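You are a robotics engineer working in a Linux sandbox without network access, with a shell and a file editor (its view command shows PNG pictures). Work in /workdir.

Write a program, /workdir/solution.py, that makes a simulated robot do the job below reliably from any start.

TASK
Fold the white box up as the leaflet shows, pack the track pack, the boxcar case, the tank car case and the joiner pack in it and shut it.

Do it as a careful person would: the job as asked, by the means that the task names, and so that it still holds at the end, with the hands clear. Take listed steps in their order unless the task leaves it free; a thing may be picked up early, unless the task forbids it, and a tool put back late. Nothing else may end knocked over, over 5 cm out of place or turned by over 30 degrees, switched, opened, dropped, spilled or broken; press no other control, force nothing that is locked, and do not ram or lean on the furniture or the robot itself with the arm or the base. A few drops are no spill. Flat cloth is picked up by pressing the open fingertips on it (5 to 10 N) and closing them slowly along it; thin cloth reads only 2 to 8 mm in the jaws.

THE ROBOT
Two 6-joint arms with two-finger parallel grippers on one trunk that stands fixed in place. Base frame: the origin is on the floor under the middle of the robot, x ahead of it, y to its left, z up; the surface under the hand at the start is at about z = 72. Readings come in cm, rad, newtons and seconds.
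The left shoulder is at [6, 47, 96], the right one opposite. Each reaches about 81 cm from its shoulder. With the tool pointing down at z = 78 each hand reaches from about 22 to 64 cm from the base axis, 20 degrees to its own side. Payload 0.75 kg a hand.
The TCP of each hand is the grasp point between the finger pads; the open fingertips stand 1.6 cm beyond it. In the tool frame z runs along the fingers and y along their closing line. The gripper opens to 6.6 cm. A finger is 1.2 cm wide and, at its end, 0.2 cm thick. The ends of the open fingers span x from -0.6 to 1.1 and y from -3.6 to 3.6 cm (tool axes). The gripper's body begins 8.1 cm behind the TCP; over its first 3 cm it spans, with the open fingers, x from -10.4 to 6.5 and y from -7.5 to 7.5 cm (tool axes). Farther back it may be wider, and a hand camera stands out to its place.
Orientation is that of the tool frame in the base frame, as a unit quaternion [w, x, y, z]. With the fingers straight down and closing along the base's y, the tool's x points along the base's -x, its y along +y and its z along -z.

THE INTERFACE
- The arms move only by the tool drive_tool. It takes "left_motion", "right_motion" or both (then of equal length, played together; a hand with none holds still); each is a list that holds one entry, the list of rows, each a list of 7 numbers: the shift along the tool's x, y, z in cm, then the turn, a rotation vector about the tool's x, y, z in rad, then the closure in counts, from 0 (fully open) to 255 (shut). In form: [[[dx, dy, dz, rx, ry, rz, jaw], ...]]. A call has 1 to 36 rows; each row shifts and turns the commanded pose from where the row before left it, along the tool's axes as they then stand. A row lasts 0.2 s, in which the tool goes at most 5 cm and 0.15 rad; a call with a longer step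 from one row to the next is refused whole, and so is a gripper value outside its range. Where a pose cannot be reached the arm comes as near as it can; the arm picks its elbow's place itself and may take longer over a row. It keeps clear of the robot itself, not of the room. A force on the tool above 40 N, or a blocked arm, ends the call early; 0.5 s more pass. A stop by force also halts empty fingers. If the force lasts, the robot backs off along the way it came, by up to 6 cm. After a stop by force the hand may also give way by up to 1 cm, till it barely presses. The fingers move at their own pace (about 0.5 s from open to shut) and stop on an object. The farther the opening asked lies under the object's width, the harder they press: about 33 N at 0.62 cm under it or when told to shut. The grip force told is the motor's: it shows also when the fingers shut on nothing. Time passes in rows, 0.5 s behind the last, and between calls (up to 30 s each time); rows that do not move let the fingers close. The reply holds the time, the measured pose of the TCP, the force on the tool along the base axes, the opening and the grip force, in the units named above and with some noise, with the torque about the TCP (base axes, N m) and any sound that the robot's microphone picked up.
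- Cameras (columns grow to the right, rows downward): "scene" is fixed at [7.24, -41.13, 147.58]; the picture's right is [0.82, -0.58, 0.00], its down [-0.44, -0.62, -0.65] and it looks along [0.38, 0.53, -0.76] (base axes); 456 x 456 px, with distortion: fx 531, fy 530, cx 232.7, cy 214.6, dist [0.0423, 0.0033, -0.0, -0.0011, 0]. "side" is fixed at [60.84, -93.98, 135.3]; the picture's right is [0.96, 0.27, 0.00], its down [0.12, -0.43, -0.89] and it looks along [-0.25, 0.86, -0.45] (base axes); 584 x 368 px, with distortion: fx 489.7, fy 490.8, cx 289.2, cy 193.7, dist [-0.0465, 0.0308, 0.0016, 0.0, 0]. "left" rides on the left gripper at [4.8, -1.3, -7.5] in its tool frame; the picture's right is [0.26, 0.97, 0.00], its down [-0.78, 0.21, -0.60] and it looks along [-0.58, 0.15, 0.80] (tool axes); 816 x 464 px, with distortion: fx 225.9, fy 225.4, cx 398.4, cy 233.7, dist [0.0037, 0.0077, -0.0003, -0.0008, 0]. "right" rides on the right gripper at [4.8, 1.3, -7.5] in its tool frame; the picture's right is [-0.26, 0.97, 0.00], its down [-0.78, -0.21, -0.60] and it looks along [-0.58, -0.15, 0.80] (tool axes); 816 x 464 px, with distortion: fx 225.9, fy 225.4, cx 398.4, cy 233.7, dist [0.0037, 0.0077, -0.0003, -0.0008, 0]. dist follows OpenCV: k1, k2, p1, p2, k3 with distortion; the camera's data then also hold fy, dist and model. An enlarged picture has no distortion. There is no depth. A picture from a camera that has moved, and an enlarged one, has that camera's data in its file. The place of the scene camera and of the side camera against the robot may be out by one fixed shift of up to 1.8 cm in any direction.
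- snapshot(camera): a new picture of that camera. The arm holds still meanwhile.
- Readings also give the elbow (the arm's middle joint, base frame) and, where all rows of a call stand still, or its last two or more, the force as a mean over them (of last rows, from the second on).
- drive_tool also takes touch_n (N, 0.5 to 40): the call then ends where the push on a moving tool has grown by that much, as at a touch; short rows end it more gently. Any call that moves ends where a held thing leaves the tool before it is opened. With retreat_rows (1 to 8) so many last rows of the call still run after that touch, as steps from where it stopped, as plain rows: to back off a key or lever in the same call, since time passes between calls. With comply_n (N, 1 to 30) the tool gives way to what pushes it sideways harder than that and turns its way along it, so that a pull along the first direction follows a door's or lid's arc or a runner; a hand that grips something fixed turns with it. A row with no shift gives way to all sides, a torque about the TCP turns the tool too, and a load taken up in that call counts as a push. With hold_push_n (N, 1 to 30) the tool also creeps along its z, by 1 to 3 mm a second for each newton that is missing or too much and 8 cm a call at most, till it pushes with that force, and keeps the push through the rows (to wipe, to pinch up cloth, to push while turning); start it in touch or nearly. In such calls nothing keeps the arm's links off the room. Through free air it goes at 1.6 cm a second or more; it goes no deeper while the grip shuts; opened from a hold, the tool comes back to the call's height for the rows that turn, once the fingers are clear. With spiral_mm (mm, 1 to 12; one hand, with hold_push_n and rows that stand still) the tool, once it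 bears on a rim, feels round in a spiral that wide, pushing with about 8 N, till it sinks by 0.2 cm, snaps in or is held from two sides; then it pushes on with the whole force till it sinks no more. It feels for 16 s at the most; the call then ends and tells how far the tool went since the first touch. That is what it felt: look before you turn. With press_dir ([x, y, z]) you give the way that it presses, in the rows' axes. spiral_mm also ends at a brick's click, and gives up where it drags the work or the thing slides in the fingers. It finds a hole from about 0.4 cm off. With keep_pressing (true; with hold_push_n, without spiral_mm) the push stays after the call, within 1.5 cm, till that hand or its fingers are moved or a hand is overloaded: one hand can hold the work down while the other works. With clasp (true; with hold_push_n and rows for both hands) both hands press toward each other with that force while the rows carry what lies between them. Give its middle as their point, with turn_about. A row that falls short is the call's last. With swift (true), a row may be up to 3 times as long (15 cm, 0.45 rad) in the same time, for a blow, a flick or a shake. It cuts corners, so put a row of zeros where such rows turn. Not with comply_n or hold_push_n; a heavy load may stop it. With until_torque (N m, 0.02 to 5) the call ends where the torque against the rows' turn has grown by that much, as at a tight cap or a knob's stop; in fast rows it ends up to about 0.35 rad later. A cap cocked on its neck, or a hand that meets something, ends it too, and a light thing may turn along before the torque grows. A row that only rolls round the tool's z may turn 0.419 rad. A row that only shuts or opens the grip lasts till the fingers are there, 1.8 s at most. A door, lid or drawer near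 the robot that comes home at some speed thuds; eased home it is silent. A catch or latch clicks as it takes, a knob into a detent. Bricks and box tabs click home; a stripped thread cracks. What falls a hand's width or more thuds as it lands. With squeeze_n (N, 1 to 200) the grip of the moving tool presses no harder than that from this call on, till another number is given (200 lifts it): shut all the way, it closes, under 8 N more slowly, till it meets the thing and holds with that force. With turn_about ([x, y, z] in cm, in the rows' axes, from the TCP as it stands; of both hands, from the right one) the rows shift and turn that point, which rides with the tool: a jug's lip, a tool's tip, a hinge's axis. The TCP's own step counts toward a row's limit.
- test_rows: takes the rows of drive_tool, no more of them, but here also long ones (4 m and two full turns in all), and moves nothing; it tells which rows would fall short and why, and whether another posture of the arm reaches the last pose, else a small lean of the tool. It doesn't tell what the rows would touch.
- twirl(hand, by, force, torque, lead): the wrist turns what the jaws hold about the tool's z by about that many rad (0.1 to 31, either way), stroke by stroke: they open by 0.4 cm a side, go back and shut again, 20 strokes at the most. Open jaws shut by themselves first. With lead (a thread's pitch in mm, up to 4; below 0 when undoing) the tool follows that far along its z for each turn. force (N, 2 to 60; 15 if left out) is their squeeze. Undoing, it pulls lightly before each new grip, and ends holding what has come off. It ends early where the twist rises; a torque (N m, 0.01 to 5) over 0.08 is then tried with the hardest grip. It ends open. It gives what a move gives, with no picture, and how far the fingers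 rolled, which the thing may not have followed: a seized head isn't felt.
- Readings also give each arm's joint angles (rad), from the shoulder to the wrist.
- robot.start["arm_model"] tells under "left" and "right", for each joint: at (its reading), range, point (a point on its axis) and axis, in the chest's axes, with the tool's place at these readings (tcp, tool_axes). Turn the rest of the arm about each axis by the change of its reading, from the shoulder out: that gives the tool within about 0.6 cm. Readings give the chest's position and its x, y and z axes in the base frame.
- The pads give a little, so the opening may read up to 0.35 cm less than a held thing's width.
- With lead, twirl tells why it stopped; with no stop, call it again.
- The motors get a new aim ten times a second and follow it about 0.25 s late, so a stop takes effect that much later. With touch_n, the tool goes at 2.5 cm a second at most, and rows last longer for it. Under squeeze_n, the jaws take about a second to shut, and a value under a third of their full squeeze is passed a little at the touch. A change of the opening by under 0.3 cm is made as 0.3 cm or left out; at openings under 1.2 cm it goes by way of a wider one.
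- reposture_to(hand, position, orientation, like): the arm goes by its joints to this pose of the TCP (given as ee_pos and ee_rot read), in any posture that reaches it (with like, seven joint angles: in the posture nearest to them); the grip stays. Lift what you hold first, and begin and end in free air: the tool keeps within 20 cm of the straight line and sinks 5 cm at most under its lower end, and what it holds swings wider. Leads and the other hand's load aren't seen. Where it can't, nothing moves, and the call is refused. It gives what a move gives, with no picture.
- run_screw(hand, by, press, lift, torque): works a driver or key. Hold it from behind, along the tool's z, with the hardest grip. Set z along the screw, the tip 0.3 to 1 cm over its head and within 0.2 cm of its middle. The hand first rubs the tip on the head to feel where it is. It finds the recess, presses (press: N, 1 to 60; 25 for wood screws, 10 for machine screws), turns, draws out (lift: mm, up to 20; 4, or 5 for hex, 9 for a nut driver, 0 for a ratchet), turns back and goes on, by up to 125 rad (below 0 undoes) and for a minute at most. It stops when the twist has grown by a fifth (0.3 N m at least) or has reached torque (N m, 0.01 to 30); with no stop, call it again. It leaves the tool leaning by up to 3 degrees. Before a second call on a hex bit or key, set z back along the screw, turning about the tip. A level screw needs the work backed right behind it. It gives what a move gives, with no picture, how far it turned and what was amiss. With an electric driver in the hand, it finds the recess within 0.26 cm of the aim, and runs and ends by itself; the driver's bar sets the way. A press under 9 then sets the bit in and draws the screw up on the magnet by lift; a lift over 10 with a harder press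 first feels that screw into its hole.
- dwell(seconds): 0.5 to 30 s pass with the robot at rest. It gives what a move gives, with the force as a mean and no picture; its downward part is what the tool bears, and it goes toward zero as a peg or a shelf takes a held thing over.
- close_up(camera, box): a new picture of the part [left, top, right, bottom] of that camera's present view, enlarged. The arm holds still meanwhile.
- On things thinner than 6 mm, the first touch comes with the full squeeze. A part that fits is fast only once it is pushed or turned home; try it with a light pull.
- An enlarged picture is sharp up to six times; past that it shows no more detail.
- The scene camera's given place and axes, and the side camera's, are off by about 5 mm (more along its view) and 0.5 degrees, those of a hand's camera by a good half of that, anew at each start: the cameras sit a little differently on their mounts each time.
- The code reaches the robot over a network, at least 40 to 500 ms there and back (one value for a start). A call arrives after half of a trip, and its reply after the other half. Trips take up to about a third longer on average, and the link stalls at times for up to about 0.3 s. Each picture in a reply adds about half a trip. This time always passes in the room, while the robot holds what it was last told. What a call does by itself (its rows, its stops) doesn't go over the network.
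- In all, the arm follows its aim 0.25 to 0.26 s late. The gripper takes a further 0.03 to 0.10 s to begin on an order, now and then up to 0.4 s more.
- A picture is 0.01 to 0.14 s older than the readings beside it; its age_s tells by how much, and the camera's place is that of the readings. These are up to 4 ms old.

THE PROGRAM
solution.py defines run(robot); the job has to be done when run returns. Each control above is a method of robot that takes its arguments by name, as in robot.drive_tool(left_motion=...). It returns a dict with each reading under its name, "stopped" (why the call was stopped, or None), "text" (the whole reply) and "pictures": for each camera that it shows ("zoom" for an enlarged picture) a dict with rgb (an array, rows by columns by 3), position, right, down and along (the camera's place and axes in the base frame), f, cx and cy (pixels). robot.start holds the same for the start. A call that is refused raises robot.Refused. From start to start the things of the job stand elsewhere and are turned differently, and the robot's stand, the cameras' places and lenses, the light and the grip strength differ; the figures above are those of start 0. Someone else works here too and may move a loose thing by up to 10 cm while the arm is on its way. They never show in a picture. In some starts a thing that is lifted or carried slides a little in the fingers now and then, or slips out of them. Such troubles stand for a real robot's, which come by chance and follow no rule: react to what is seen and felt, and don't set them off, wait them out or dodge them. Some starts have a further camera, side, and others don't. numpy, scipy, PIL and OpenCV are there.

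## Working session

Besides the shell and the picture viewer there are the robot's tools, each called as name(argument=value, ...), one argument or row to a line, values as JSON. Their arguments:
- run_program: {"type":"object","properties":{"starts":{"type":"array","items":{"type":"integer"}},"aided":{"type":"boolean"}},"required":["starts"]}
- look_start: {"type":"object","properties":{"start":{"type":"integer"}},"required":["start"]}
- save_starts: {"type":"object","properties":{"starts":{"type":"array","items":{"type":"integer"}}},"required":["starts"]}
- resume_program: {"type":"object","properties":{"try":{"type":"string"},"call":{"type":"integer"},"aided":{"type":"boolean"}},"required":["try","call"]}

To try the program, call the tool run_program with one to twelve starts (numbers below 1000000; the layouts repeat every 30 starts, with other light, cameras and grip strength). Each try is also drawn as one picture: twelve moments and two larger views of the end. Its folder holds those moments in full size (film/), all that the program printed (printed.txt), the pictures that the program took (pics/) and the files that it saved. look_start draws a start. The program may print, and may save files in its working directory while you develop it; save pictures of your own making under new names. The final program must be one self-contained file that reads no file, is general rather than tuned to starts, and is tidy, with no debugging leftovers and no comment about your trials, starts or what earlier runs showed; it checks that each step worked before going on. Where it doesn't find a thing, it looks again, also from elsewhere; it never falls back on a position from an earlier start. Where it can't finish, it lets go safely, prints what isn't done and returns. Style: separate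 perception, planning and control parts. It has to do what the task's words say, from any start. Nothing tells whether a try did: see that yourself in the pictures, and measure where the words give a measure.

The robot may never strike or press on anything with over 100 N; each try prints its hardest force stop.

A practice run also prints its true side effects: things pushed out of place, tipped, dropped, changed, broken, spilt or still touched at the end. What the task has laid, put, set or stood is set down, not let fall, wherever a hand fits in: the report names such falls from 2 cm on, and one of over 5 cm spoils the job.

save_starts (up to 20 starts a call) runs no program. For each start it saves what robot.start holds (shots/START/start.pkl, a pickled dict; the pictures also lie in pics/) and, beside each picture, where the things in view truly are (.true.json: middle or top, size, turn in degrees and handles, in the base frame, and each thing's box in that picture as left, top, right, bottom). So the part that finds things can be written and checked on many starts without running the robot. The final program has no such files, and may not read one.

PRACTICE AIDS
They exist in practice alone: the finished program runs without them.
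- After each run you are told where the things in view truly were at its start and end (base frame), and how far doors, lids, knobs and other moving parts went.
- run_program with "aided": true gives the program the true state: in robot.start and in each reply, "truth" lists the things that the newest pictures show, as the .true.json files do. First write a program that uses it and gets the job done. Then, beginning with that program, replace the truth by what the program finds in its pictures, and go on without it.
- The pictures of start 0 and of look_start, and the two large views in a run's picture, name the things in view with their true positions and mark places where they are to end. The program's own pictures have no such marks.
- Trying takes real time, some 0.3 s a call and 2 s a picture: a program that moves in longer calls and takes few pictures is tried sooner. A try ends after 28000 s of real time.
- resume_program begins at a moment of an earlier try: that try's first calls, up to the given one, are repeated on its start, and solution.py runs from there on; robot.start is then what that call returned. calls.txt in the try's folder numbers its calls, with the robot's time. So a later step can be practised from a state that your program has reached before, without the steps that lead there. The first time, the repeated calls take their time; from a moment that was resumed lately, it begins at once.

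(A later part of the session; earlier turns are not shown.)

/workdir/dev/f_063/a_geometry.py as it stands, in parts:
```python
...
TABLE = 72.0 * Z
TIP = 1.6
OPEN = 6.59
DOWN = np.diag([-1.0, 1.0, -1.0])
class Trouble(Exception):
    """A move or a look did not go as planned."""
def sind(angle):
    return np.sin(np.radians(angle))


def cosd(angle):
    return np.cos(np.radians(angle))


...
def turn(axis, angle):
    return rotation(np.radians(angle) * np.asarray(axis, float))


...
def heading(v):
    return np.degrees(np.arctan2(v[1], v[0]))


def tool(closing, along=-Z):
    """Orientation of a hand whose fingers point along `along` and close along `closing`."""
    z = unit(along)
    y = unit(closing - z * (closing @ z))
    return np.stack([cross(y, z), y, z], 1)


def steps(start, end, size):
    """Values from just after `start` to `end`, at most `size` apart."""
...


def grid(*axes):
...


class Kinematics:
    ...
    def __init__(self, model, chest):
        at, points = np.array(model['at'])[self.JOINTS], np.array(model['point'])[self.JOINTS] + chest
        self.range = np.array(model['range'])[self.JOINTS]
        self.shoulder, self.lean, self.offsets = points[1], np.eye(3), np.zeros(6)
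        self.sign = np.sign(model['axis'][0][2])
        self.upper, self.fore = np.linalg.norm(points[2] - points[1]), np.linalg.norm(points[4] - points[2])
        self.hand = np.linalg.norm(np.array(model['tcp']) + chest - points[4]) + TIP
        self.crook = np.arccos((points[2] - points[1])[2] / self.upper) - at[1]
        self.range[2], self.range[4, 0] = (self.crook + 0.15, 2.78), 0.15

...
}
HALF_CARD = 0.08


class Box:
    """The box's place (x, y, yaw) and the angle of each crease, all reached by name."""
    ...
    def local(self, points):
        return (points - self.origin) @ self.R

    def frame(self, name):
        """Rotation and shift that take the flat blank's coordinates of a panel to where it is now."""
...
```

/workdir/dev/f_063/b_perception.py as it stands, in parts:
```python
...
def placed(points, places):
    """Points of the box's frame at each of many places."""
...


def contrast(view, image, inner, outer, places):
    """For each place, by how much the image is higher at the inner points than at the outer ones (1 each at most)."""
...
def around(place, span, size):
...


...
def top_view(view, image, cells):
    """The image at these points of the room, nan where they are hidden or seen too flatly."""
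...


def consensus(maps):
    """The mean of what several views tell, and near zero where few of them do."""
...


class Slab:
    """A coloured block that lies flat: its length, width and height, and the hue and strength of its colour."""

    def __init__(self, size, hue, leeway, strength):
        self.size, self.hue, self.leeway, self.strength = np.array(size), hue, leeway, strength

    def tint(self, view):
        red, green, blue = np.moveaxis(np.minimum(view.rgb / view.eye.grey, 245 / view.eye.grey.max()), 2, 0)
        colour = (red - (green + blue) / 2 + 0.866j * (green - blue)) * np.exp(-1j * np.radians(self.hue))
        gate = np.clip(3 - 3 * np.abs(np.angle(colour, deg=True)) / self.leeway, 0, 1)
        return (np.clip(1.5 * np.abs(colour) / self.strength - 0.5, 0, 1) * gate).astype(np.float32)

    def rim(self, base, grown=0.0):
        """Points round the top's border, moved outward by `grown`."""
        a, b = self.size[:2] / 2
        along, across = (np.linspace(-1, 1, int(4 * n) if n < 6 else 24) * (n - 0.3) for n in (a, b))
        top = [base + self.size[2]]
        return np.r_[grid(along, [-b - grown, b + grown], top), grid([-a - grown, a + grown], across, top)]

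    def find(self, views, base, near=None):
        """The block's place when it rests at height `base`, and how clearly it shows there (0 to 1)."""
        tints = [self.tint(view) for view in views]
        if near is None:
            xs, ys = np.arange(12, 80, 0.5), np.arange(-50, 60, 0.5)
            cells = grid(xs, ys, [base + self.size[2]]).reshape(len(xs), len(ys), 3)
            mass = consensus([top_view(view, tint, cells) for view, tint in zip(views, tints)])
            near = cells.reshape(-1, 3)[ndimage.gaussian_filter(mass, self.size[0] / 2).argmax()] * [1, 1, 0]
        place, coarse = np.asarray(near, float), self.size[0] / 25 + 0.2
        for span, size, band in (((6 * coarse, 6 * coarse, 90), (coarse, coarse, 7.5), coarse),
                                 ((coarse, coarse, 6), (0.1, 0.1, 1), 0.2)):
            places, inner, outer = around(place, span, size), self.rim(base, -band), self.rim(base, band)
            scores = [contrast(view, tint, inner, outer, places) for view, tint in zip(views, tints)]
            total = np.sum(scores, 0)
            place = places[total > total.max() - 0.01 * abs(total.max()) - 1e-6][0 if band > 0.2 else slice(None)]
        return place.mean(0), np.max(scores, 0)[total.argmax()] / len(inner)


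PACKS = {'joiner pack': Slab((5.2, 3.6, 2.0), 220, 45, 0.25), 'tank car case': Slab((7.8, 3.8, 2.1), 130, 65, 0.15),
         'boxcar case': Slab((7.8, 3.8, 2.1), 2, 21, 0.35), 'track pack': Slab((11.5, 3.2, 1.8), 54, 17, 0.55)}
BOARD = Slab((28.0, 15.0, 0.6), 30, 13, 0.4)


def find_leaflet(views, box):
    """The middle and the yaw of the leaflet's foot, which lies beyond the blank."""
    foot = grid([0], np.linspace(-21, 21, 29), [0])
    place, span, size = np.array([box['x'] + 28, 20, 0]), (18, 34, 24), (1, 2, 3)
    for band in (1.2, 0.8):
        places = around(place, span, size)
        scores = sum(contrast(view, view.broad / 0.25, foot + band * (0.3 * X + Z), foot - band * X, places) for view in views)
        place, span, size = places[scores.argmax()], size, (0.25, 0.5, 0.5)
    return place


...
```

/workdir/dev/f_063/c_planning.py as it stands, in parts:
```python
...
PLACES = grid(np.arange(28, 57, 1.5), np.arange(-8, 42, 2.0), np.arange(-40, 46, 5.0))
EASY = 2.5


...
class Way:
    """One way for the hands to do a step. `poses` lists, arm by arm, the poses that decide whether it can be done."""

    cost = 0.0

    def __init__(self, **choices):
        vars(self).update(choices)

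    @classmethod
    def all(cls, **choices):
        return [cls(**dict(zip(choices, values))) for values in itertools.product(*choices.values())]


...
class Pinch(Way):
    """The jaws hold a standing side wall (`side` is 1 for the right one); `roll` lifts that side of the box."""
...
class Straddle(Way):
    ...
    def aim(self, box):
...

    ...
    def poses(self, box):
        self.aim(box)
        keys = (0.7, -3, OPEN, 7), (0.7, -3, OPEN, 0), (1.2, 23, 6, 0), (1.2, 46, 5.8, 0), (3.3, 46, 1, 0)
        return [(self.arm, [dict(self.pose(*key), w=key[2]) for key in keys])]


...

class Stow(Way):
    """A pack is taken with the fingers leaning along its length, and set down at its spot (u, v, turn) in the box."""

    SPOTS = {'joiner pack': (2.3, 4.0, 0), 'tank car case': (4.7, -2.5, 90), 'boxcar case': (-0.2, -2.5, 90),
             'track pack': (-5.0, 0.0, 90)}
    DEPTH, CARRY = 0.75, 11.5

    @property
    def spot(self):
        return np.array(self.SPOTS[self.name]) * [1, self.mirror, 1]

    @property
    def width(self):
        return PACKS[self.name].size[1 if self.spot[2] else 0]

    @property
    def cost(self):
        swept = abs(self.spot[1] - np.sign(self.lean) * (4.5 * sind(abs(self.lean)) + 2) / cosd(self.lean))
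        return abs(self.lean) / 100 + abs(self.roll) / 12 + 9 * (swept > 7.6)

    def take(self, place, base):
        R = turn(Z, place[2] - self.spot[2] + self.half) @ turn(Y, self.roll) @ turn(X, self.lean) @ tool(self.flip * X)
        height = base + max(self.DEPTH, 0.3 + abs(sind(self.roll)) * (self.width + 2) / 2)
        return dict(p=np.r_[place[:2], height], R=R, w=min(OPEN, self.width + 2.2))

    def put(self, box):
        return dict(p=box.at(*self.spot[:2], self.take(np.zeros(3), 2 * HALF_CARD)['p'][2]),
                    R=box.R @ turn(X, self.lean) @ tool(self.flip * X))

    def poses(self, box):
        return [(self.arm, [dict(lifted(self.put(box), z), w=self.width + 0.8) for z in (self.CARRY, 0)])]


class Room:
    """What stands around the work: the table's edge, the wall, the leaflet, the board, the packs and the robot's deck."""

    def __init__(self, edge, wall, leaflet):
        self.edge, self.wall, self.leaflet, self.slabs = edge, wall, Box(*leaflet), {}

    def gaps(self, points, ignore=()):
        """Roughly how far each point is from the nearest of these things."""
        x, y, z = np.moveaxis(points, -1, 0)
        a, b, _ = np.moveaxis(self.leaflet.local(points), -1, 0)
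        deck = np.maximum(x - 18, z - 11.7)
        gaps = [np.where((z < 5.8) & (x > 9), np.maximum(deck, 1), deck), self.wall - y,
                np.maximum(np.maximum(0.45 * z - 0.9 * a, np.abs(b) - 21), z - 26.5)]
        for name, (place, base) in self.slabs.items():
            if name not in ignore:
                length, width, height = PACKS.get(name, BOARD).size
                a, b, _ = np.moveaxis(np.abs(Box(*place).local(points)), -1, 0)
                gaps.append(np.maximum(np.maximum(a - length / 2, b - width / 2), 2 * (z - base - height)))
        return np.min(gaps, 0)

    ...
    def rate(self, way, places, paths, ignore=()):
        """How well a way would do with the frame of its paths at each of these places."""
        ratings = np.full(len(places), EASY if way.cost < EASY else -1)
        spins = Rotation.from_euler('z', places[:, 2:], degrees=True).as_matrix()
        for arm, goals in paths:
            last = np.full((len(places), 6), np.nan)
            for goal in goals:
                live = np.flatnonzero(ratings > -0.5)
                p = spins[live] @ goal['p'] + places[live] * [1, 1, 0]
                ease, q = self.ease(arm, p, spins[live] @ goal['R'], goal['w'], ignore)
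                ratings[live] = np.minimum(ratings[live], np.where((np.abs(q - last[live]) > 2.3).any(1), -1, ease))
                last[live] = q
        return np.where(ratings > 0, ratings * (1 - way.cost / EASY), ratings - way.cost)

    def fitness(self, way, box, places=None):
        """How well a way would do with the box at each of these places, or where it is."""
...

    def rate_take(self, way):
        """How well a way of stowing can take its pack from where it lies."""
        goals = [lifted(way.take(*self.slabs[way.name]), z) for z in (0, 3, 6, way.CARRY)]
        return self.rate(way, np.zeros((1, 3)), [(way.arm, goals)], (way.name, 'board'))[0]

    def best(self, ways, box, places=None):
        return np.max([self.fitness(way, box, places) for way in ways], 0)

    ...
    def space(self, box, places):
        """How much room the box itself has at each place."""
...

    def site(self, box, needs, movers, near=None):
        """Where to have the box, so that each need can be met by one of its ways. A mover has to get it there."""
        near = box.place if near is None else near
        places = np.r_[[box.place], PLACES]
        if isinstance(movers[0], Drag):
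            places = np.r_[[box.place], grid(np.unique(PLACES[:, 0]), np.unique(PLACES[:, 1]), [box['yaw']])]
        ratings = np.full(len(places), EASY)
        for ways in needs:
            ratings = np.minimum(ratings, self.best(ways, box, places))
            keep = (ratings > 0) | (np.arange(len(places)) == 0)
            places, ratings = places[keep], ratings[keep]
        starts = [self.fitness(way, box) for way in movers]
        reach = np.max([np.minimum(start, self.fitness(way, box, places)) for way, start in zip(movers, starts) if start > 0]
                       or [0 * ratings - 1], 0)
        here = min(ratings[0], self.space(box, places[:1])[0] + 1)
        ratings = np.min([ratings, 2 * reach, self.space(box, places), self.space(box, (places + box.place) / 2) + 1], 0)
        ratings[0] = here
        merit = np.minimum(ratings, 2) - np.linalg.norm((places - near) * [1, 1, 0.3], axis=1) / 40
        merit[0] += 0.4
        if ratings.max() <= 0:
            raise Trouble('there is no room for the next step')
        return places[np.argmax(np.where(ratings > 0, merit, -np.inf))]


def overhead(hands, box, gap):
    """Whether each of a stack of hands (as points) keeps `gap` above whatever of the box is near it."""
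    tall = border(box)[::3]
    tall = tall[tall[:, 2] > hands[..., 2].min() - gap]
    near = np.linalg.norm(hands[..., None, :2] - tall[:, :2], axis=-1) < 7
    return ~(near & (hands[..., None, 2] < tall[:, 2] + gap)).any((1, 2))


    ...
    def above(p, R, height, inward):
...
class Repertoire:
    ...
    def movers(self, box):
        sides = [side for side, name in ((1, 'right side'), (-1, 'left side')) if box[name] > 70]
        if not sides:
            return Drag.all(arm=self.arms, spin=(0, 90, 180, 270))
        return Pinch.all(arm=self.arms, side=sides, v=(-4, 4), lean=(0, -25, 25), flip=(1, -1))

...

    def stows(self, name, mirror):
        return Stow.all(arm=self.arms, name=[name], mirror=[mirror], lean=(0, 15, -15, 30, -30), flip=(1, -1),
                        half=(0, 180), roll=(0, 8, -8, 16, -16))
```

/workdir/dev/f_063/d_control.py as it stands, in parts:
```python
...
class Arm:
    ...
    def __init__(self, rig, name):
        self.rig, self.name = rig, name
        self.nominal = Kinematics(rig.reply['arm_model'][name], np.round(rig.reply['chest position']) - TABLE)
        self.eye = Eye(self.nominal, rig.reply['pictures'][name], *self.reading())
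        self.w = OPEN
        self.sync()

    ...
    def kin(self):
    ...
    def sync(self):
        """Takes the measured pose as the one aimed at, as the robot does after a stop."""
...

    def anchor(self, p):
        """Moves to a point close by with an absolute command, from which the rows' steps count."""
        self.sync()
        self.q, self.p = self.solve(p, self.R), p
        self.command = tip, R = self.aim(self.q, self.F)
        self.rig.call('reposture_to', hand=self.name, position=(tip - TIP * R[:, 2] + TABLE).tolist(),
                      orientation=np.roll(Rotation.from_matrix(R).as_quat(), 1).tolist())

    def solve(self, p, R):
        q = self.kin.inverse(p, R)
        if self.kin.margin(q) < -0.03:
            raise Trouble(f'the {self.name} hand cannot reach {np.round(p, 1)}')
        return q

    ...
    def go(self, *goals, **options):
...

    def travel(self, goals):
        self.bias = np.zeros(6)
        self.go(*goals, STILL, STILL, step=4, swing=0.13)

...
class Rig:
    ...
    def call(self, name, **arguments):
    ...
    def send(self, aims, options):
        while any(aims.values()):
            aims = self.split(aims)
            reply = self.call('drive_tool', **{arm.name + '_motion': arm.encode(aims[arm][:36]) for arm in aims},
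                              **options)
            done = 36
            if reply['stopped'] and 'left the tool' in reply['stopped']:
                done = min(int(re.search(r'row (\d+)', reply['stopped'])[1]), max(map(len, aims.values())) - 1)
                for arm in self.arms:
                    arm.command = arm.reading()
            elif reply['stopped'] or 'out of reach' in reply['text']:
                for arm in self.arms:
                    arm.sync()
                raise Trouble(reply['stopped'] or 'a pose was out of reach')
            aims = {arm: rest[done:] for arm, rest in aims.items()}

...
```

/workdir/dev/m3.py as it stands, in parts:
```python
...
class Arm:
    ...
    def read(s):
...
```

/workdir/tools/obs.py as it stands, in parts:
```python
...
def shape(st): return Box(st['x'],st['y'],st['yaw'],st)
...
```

```bash
cd /workdir && python3 - <<'EOF'
import re
def sub(s,a,b,n=1):
    assert s.count(a)>=1,a
    return s.replace(a,b)
# ---------------- geometry
p='dev/f/a_geometry.py'; s=open(p).read()
s=sub(s,"(self.crook + 0.15, 2.78), 0.15","(self.crook + 0.15, 2.78), 0.2")
open(p,'w').write(s)
# ---------------- perception
p='dev/f/b_perception.py'; s=open(p).read()
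a=s.index("class Slab:"); b=s.index("PACKS = {")
s=s[:a]+'''class Slab:
    """A block that lies flat: its length, width and height, its colour (hue, leeway, strength) and where it rests."""

    def __init__(self, size, colour=None, place=(0, 0, 0), base=0.0, clearness=0.0):
        self.size, self.colour, self.clearness = np.array(size, float), colour, clearness
        self.place, self.base, self.top = np.array(place, float), base, base + size[2]

    def at(self, place, base, clearness=0.0):
        return Slab(self.size, self.colour, place, base, clearness)

    def tipped(self):
        return Slab(self.size[[0, 2, 1]], self.colour)

    def outside(self, points):
        """How far points lie outside the block, seen from above."""
        return (np.abs(Box(*self.place).local(points)[..., :2]) - self.size[:2] / 2).max(-1)

    def rim(self, grown=0.0):
        """Points round the top's border, moved outward by `grown`, in the block's own frame."""
        a, b = self.size[:2] / 2
        along, across = (np.linspace(-1, 1, int(4 * n) if n < 6 else 24) * (n - 0.3) for n in (a, b))
        return np.r_[grid(along, [-b - grown, b + grown], [self.top]), grid([-a - grown, a + grown], across, [self.top])]

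    def outline(self):
        return placed(self.rim(), self.place[None])[0]

    def tint(self, view):
        """How much each pixel of a view has the block's colour."""
        hue, leeway, strength = self.colour
        red, green, blue = np.moveaxis(np.minimum(view.rgb / view.eye.grey, 245 / view.eye.grey.max()), 2, 0)
        colour = (red - (green + blue) / 2 + 0.866j * (green - blue)) * np.exp(-1j * np.radians(hue))
        gate = np.clip(3 - 3 * np.abs(np.angle(colour, deg=True)) / leeway, 0, 1)
        return (np.clip(1.5 * np.abs(colour) / strength - 0.5, 0, 1) * gate).astype(np.float32)

    def find(self, views, base, near=None):
        """The block where the views show it, resting at height `base`, with how clearly they do (0 to 1)."""
        slab, tints = self.at(self.place, base), [self.tint(view) for view in views]
        if near is None:
            xs, ys = np.arange(12, 80, 0.5), np.arange(-50, 60, 0.5)
            cells = grid(xs, ys, [slab.top]).reshape(len(xs), len(ys), 3)
            mass = consensus([top_view(view, tint, cells) for view, tint in zip(views, tints)])
            near = cells.reshape(-1, 3)[ndimage.gaussian_filter(mass, self.size[0] / 2).argmax()] * [1, 1, 0]

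        def scores(places, band):
            inner, outer = slab.rim(-band), slab.rim(band)
            return np.array([contrast(*pair, inner, outer, places) for pair in zip(views, tints)]) / len(inner)

        coarse = self.size[0] / 25 + 0.2
        places = around(near, (6 * coarse, 6 * coarse, 90), (coarse, coarse, 7.5))
        places = around(places[scores(places, coarse).sum(0).argmax()], (coarse, coarse, 6), (0.1, 0.1, 1))
        each = scores(places, 0.2)
        total = each.sum(0)
        best = total >= total.max() - 0.01 * abs(total.max())
        return self.at(places[best].mean(0), base, each[:, total.argmax()].max())


'''+s[b:]
a=s.index("PACKS = {"); b=s.index("def find_leaflet")
s=s[:a]+'''PACKS = {'joiner pack': Slab((5.2, 3.6, 2.0), (220, 45, 0.25)), 'tank car case': Slab((7.8, 3.8, 2.1), (130, 65, 0.15)),
         'boxcar case': Slab((7.8, 3.8, 2.1), (2, 21, 0.35)), 'track pack': Slab((11.5, 3.2, 1.8), (54, 17, 0.55))}
BOARD = Slab((28.0, 15.0, 0.6), (30, 13, 0.4))


def find_pack(name, views, rests, near=None):
    """A pack on whichever of `rests` it lies, or on the table; on its side if it clearly shows so."""
    place = PACKS[name].find(views, 0.3, near).place
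    base = max([0] + [rest.top for rest in rests if rest.outside(place * [1, 1, 0]) < 0])
    flat, tipped = (shape.find(views, base, place) for shape in (PACKS[name], PACKS[name].tipped()))
    return tipped if tipped.clearness > 1.3 * flat.clearness else flat


'''+s[b:]
open(p,'w').write(s)
# ---------------- planning
p='dev/f/c_planning.py'; s=open(p).read()
s=sub(s,'''    cost = 0.0

    def __init__''','''    cost, limit = 0.0, EASY

    def __init__''')
s=sub(s,"keys = (0.7, -3, OPEN, 7), (0.7, -3, OPEN, 0), (1.2, 23, 6, 0), (1.2, 46, 5.8, 0), (3.3, 46, 1, 0)",
 "keys = ((0.7, -3, OPEN, 7), (0.7, -3, OPEN, 0), (1.2, 16, 6, 0), (2.5, 26, 4.5, 0), (3.3, 36, 3, 0), (1.2, 46, 5.8, 0),\n                (3.3, 46, 1, 0))")
a=s.index("class Stow(Way):"); b=s.index("class Room:")
s=s[:a]+'''class Stow(Way):
    """A pack is taken with the fingers leaning along its length, and set down at its spot (u, v, turn) in the box."""

    SPOTS = {'joiner pack': (2.4, 4.1, 0), 'tank car case': (4.9, -2.4, 90), 'boxcar case': (-0.15, -2.4, 90),
             'track pack': (-5.0, 0.0, 90)}
    DEPTH, CARRY = 0.8, 11.0

    @property
    def spot(self):
        return self.SPOTS[self.name]

    @property
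    def width(self):
        return self.pack.size[1 if self.spot[2] else 0]

    @property
    def cost(self):
        swept = abs(self.spot[1] - np.sign(self.lean) * (4.5 * sind(abs(self.lean)) + 2) / cosd(self.lean))
        return abs(self.lean) / 100 + abs(self.roll) / 12 + 0.4 * (self.arm.name == 'left') + 9 * (swept > 7.6)

    def take(self, z=0.0):
        x, y, yaw = self.pack.place
        R = turn(Z, yaw - self.spot[2] + self.half) @ turn(Y, self.roll) @ turn(X, self.lean) @ tool(self.flip * X)
        play = 1.2 if self.pack.base == FLOOR else 2.2
        return dict(p=np.array([x, y, self.pack.base + self.DEPTH + z]), R=R, w=min(OPEN, self.width + play))

    def put(self, box, z=0.0):
        R = box.R @ turn(X, self.lean) @ tool(self.flip * X)
        return dict(p=box.at(*self.spot[:2], FLOOR + self.DEPTH + z), R=R)

    def reaches(self):
        return [self.take(z) for z in (0, 3, 6, self.CARRY)]

    def poses(self, box):
        return [(self.arm, [dict(self.put(box, z), w=self.width + 0.6) for z in (self.CARRY, 5, 0)])]


class Rake(Way):
    """The fingertips press on a pack's top to draw it to where it is easier to take."""

    @property
    def cost(self):
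        return self.tilt / 100

    def pose(self, z=0.0):
        p = np.r_[self.pack.place[:2], self.pack.top + z]
        return dict(p=p, R=turn(Z, heading(p - self.arm.kin.shoulder)) @ turn(Y, -self.tilt) @ DOWN, w=1.0)

    def reaches(self):
        return [self.pose(z) for z in (0.5, 5)]


'''+s[b:]
a=s.index("        for name, (place, base) in self.slabs.items():"); b=s.index("        return np.min(gaps, 0)")
s=s[:a]+'''        gaps += [np.maximum(slab.outside(points), 2 * (z - slab.top))
                 for name, slab in self.slabs.items() if name not in ignore]
'''+s[b:]
s=sub(s,'''        return np.where(ratings > 0, ratings * (1 - way.cost / EASY), ratings - way.cost)''','''        return np.minimum(np.where(ratings > 0, ratings * (1 - way.cost / EASY), ratings - way.cost), way.limit)''')
a=s.index("    def rate_take(self, way):"); b=s.index("    def best(self")
s=s[:a]+'''    def holding(self, box):
        """This room with the open box among the things that stand in it."""
        room = copy.copy(self)
        room.slabs = {**self.slabs, 'box': Slab((18.6, 17.2, 5.3), place=box.place),
                      'lid': Slab((18, 18, 17), place=box.at(0, 19) + box['yaw'] * Z)}
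        return room

    def access(self, way, shifts=np.zeros((1, 3))):
        """How well a way can get at its pack, after each of these shifts of it."""
        ignore = ['board', *(self.slabs if way.pack.base == FLOOR else [way.name])]
        return self.rate(way, shifts, [(way.arm, way.reaches())], ignore)

    def raking(self, rakes, stows):
        """The best way to rake a pack, and the shift that makes it easy to take."""
        way = max(rakes, key=lambda way: self.access(way)[0])
        pack, shifts = way.pack, around(0, (12, 12, 0), (1.5, 1.5, 1))
        ignore, ends = [way.name, 'board'][:1 + (pack.base > 0)], pack.place * [1, 1, 0] + shifts
        start, *later = (self.gaps(pack.outline() * [1, 1, 0] + t * shifts[:, None], ignore).min(1) for t in steps(-0.25, 1, 0.25))
        rest = -self.slabs['board'].outside(ends) - 3 if pack.base > 0 else ends[:, 0] - self.edge - 6
        free = (np.min(later, 0) > np.minimum(start, 1) - 0.1) & (rest > min(0, rest[len(rest) // 2] - 0.1))
        ratings = np.minimum(np.max([self.access(stow, shifts) for stow in stows], 0), 1.5)
        lengths = np.linalg.norm(shifts, axis=1)
        merit = np.where(free & (self.access(way, shifts) > 0) & (lengths > 2.5), ratings - lengths / 25, -np.inf)
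        if self.access(way)[0] <= 0 or np.isinf(merit.max()):
            raise Trouble(f'no hand can reach the {way.name}')
        return way, shifts[merit.argmax()]

'''+s[b:]
a=s.index("    def site(self"); b=s.index("def overhead(")
s=s[:a]+'''    def site(self, box, ways, movers, wishes=(), near=None, staying=0.4):
        """Where one of the movers should get the box for one of the ways, and if it can be for the wishes too."""
        places = PLACES
        if isinstance(movers[0], Drag):
            places = np.unique(PLACES * [1, 1, 0] + box['yaw'] * Z, axis=0)
        ratings = self.best(ways, box, places)
        places, ratings = places[ratings > 0], ratings[ratings > 0]
        reaches = [np.minimum(self.fitness(way, box), self.fitness(way, box, places)) for way in movers]
        spaces = [self.space(box, places), self.space(box, (places + box.place) / 2) + 1]
        here = min(self.best(ways, box), self.space(box, box.place[None])[0] + 1)
        places, ratings = np.r_[[box.place], places], np.r_[here, np.min([ratings, 2 * np.max(reaches, 0), *spaces], 0)]
        if ratings.max() <= 0:
            raise Trouble('there is no room for the next step')
        distances = np.linalg.norm((places - (box.place if near is None else near)) * [1, 1, 0.3], axis=1)
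        merit = np.minimum(ratings, 2) - distances / 40 + staying * (np.arange(len(places)) == 0)
        for wish in wishes:
            merit += 0.5 * (self.best(wish, box, places) > FAIR)
        return places[np.argmax(np.where(ratings > 0, merit, -np.inf))]


'''+s[b:]
s=sub(s,"EASY = 2.5\n","EASY, FAIR = 2.5, 0.9\n")
a=s.index("    def stows(self")
s=s[:a]+'''    def stows(self, name, pack):
        return Stow.all(arm=self.arms, name=[name], pack=[pack], lean=(0, 15, -15, 30, -30), flip=(1, -1),
                        half=(0, 180), roll=(0, 8, -8))

    def rakes(self, name, pack):
        return Rake.all(arm=self.arms, name=[name], pack=[pack], tilt=(0, 15, 30, 45))


'''
s=sub(s,"return Pinch.all(arm=self.arms, side=sides, v=(-4, 4), lean=(0, -25, 25), flip=(1, -1))",
"""if box['back wall'] + box['lid'] > 70:
            return Pinch.all(arm=self.arms, side=sides, v=[-4], lean=(25, 40), flip=(1, -1))
        return Pinch.all(arm=self.arms, side=sides, v=(-4, 4), lean=(0, -25, 25), flip=(1, -1))""")
open(p,'w').write(s)
p='dev/f/a_geometry.py'; s=open(p).read()
s=sub(s,"HALF_CARD = 0.08\n","HALF_CARD, FLOOR = 0.08, 0.16\n")
open(p,'w').write(s)
# ---------------- control
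p='dev/f/d_control.py'; s=open(p).read()
a=s.index("    def anchor(self, p):"); b=s.index("    def solve(")
s=s[:a]+'''    def anchor(self):
        """Rises a little with an absolute command, from which the rows' steps count."""
        self.sync()
        self.q, self.p = self.solve(self.p + Z, self.R), self.p + Z
        self.command = tip, R = self.aim(self.q, self.F)
        self.rig.call('reposture_to', hand=self.name, position=(tip - TIP * R[:, 2] + TABLE).tolist(),
                      orientation=np.roll(Rotation.from_matrix(R).as_quat(), 1).tolist(),
                      like=list(self.rig.reply[self.name + '_joint angles']))
        self.adrift = False

'''+s[b:]
s=sub(s,"        self.w = OPEN\n        self.sync()","        self.w, self.adrift = OPEN, True\n        self.sync()")
s=sub(s,'''    def travel(self, goals):
''','''    def bear(self, low, high):
        """Changes the downward push, if it has to, so that it reads between `low` and `high`."""
        felt = self.rig.reply[self.name + '_force'][2]
        if not low <= felt <= high:
            self.go(dict(F=self.F + (felt - np.clip(felt, low + 2, high - 2)) * Z))

    def travel(self, goals):
''')
s=sub(s,'''                for arm in self.arms:
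                    arm.sync()
                raise''','''                for arm in self.arms:
                    arm.sync()
                    arm.adrift = True
                raise''')
open(p,'w').write(s)
EOF
grep -n "2 \* HALF_CARD" dev/f/*.py
```

```text
dev/f/e_job.py:397:        base = 2 * HALF_CARD if inside else BOARD.size[2] if on_board else 0.0
dev/f/e_job.py:440:        self.room.slabs[name] = np.r_[put['p'][:2], self.box['yaw'] + way.spot[2]], 2 * HALF_CARD
```

```bash
cd /workdir && wc -l dev/f/*.py && cat dev/f/a_geometry.py && cat dev/mk2.sh
```

```text
   220 dev/f/a_geometry.py
   536 dev/f/b_perception.py
   583 dev/f/c_planning.py
   203 dev/f/d_control.py
   545 dev/f/e_job.py
  2087 total
"""Folds the white mailer box, packs the four packs into it and shuts it.

Lengths are in cm, forces in N and the angles of creases in degrees. Points are given in the base frame, but with
z counted from the table top. A hand's pose is that of the point between its fingertips.

Parts: geometry (arms, box), perception (hand cameras), planning (poses, places), control (arms), the job's steps.
"""
import copy
import functools
import itertools
import re

import cv2
import numpy as np
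from scipy import ndimage, signal
from scipy.spatial.transform import Rotation

# ======================================================================================================================
# Geometry
# ======================================================================================================================

X, Y, Z = np.eye(3)
TABLE = 72.0 * Z
TIP = 1.6
OPEN = 6.59
DOWN = np.diag([-1.0, 1.0, -1.0])


class Trouble(Exception):
    """A move or a look did not go as planned."""


def sind(angle):
    return np.sin(np.radians(angle))


def cosd(angle):
    return np.cos(np.radians(angle))


def unit(v):
    return np.asarray(v, float) / np.linalg.norm(v)


def cross(a, b):
    return np.array([a[1] * b[2] - a[2] * b[1], a[2] * b[0] - a[0] * b[2], a[0] * b[1] - a[1] * b[0]], float)


def rotation(vector):
    return cv2.Rodrigues(np.asarray(vector, float))[0]


def turn(axis, angle):
    return rotation(np.radians(angle) * np.asarray(axis, float))


def rotvec(R):
    return Rotation.from_matrix(R).as_rotvec()


def heading(v):
    return np.degrees(np.arctan2(v[1], v[0]))


def tool(closing, along=-Z):
    """Orientation of a hand whose fingers point along `along` and close along `closing`."""
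    z = unit(along)
    y = unit(closing - z * (closing @ z))
    return np.stack([cross(y, z), y, z], 1)


def steps(start, end, size):
    """Values from just after `start` to `end`, at most `size` apart."""
    return np.linspace(start, end, max(1, int(np.ceil(abs(end - start) / size))) + 1)[1:]


def grid(*axes):
    return np.stack(np.meshgrid(*axes, indexing='ij'), -1).reshape(-1, len(axes))


class Kinematics:
    """One arm: waist, shoulder, elbow and a spherical wrist. Joint angles are always those that the arm reads."""

    JOINTS = [0, 1, 3, 4, 5, 6]

    def __init__(self, model, chest):
        at, points = np.array(model['at'])[self.JOINTS], np.array(model['point'])[self.JOINTS] + chest
        self.range = np.array(model['range'])[self.JOINTS]
        self.shoulder, self.lean, self.offsets = points[1], np.eye(3), np.zeros(6)
        self.sign = np.sign(model['axis'][0][2])
        self.upper, self.fore = np.linalg.norm(points[2] - points[1]), np.linalg.norm(points[4] - points[2])
        self.hand = np.linalg.norm(np.array(model['tcp']) + chest - points[4]) + TIP
        self.crook = np.arccos((points[2] - points[1])[2] / self.upper) - at[1]
        self.range[2], self.range[4, 0] = (self.crook + 0.15, 2.78), 0.2

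    def skewed(self, offsets, shift, lean):
        """The same arm with its joints' zeros off, and its base shifted and leaning."""
        arm = copy.copy(self)
        arm.offsets, arm.shoulder, arm.lean = offsets, self.shoulder + shift, rotation([*lean, 0])
        return arm

    def chain(self, q):
        """The hand's pose, and a point on each joint's axis with that axis."""
        q, spin = q + self.offsets, Z * self.sign
        waist = self.lean @ rotation(spin * q[0])
        fore = waist @ rotation(Y * (q[1] + q[2]))
        rolled = fore @ rotation(spin * q[3])
        R = rolled @ rotation(Y * q[4]) @ rotation(spin * q[5])
        elbow = self.shoulder + self.upper * (waist @ rotation(Y * (q[1] + self.crook)))[:, 2]
        wrist = elbow + self.fore * fore[:, 2]
        points = np.array([self.shoulder, self.shoulder, elbow, wrist, wrist, wrist])
        axes = np.array([spin, waist[:, 1], waist[:, 1], fore @ spin, rolled[:, 1], R @ spin])
        return wrist + self.hand * R[:, 2], R, points, axes

    def forward(self, q):
        return self.chain(q)[:2]

    def inverse(self, p, R):
        """Joint angles with the elbow up, for one pose or a stack of them; nan where out of reach."""
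        d, R = (p - self.hand * R[..., 2] - self.shoulder) @ self.lean, self.lean.T @ R
        r = np.linalg.norm(d, axis=-1)
        azimuth, dip = np.arctan2(d[..., 1], d[..., 0]), np.arccos(d[..., 2] / r)
        with np.errstate(invalid='ignore'):
            up = dip - np.arccos((r * r + self.upper ** 2 - self.fore ** 2) / (2 * r * self.upper))
            fore = dip + np.arccos((r * r + self.fore ** 2 - self.upper ** 2) / (2 * r * self.fore))
        ca, sa, cf, sf = (a[..., None] for a in (np.cos(azimuth), np.sin(azimuth), np.cos(fore), np.sin(fore)))
        out = ca * R[..., 0, :] + sa * R[..., 1, :]
        wx, wy, wz = cf * out - sf * R[..., 2, :], ca * R[..., 1, :] - sa * R[..., 0, :], sf * out + cf * R[..., 2, :]
        return np.stack([self.sign * azimuth, up - self.crook, fore - up + self.crook,
                         self.sign * np.arctan2(wy[..., 2], wx[..., 2]), np.arccos(np.clip(wz[..., 2], -1, 1)),
                         self.sign * np.arctan2(wz[..., 1], -wz[..., 0])], -1) - self.offsets

    def margin(self, q):
        """How far the joints are from their limits, from the stretched elbow and from the straight wrist."""
        return np.nan_to_num(np.minimum(q - self.range[:, 0], self.range[:, 1] - q).min(-1), nan=-1.0)


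def mirror(outline):
    return [(-u, v) for u, v in outline]


def both(half):
    return half + mirror(half)[::-1]


# The blank: u runs across it, v toward the lid. Each panel: its parent, a point on its crease, the way from the
# crease out over the panel, and its outline.
SIDE = [(9.1, -8.22), (14.35, -8.22), (14.35, 8.22), (9.1, 8.22)]
FRONT_EAR = [(9.37, -8.22), (14.2, -8.22), (14.2, -12.3), (13.2, -14.3), (9.37, -14.3)]
BACK_EAR = [(9.37, 8.22), (14.2, 8.22), (14.2, 12.0), (13.2, 13.9), (9.37, 13.9)]
WING = [(8.8, 14.1), (9.8, 14.4), (10.7, 15.0), (12.0, 16.5), (13.45, 19.0), (13.45, 27.85), (8.8, 29.6)]
PANELS = {
    'floor': (None, (0, 0), (1, 0), both([(9.1, -8.45), (9.1, 8.45)])),
    'right side': ('floor', (9.1, 0), (1, 0), SIDE),
    'left side': ('floor', (-9.1, 0), (-1, 0), mirror(SIDE)),
    'right front ear': ('right side', (11.8, -8.22), (0, -1), FRONT_EAR),
    'left front ear': ('left side', (-11.8, -8.22), (0, -1), mirror(FRONT_EAR)),
    'right back ear': ('right side', (11.8, 8.22), (0, 1), BACK_EAR),
    'left back ear': ('left side', (-11.8, 8.22), (0, 1), mirror(BACK_EAR)),
    'front wall': ('floor', (0, -8.45), (0, -1), both([(9.22, -8.45), (9.22, -13.65)])),
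    'wall top': ('front wall', (0, -13.65), (0, -1), both([(8.93, -13.65), (8.93, -14.13)])),
    'inner wall': ('wall top', (0, -14.13), (0, -1),
                   both([(8.9, -14.13), (8.6, -19.28), (6.8, -19.28), (6.6, -19.47), (3.5, -19.47), (3.3, -19.28)])),
    'back wall': ('floor', (0, 8.45), (0, 1), both([(9.22, 8.45), (9.22, 13.69)])),
    'lid': ('back wall', (0, 13.69), (0, 1), both([(8.8, 13.69), (8.8, 30.0)])),
    'right lid wing': ('lid', (8.8, 23), (1, 0), WING),
    'left lid wing': ('lid', (-8.8, 23), (-1, 0), mirror(WING)),
    'lid flap': ('lid', (0, 30.0), (0, 1), both([(8.55, 30.0), (7.3, 34.6)])),
}
HALF_CARD, FLOOR = 0.08, 0.16


class Box:
    """The box's place (x, y, yaw) and the angle of each crease, all reached by name."""

    def __init__(self, x=0.0, y=0.0, yaw=0.0, state=None):
        self.state = {**dict.fromkeys(PANELS, 0.0), **(state or {}), 'x': x, 'y': y, 'yaw': yaw}
        self.R, self.origin, self.frames = turn(Z, yaw), np.array([x, y, 0.0]), {}

    def __getitem__(self, name):
        return self.state[name]

    @property
    def place(self):
        return np.array([self['x'], self['y'], self['yaw']])

    def but(self, changes):
        state = {**self.state, **changes}
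        return Box(state['x'], state['y'], state['yaw'], state)

    def moved(self, place):
        return Box(*place, self.state)

    def at(self, u, v, z=0.0):
        return self.origin + self.R @ [u, v, z]

    def local(self, points):
        return (points - self.origin) @ self.R

    def frame(self, name):
        """Rotation and shift that take the flat blank's coordinates of a panel to where it is now."""
        if name not in self.frames:
            parent, pivot, out, _ = PANELS[name]
            if parent is None:
                self.frames[name] = self.R, self.at(0, 0, HALF_CARD)
            else:
                (R, t), crease = self.frame(parent), np.array([*pivot, 0.0])
                fold = turn([out[1], -out[0], 0], self[name])
                self.frames[name] = R @ fold, t + R @ (crease - fold @ crease)
        return self.frames[name]

    def on(self, name, u, v, off=0.0):
        """A point of a panel, `off` from its middle plane toward the inside of the box."""
        R, t = self.frame(name)
        return t + R @ [u, v, off]

    def corners(self):
        return np.array([self.on(name, *point) for name, panel in PANELS.items() for point in panel[3]])


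#!/bin/bash
cd /workdir/dev; cat f/[a-z]_*.py "$@" > ../solution.py; cd ..; python3 -c "import runpy; runpy.run_path('solution.py')"
```

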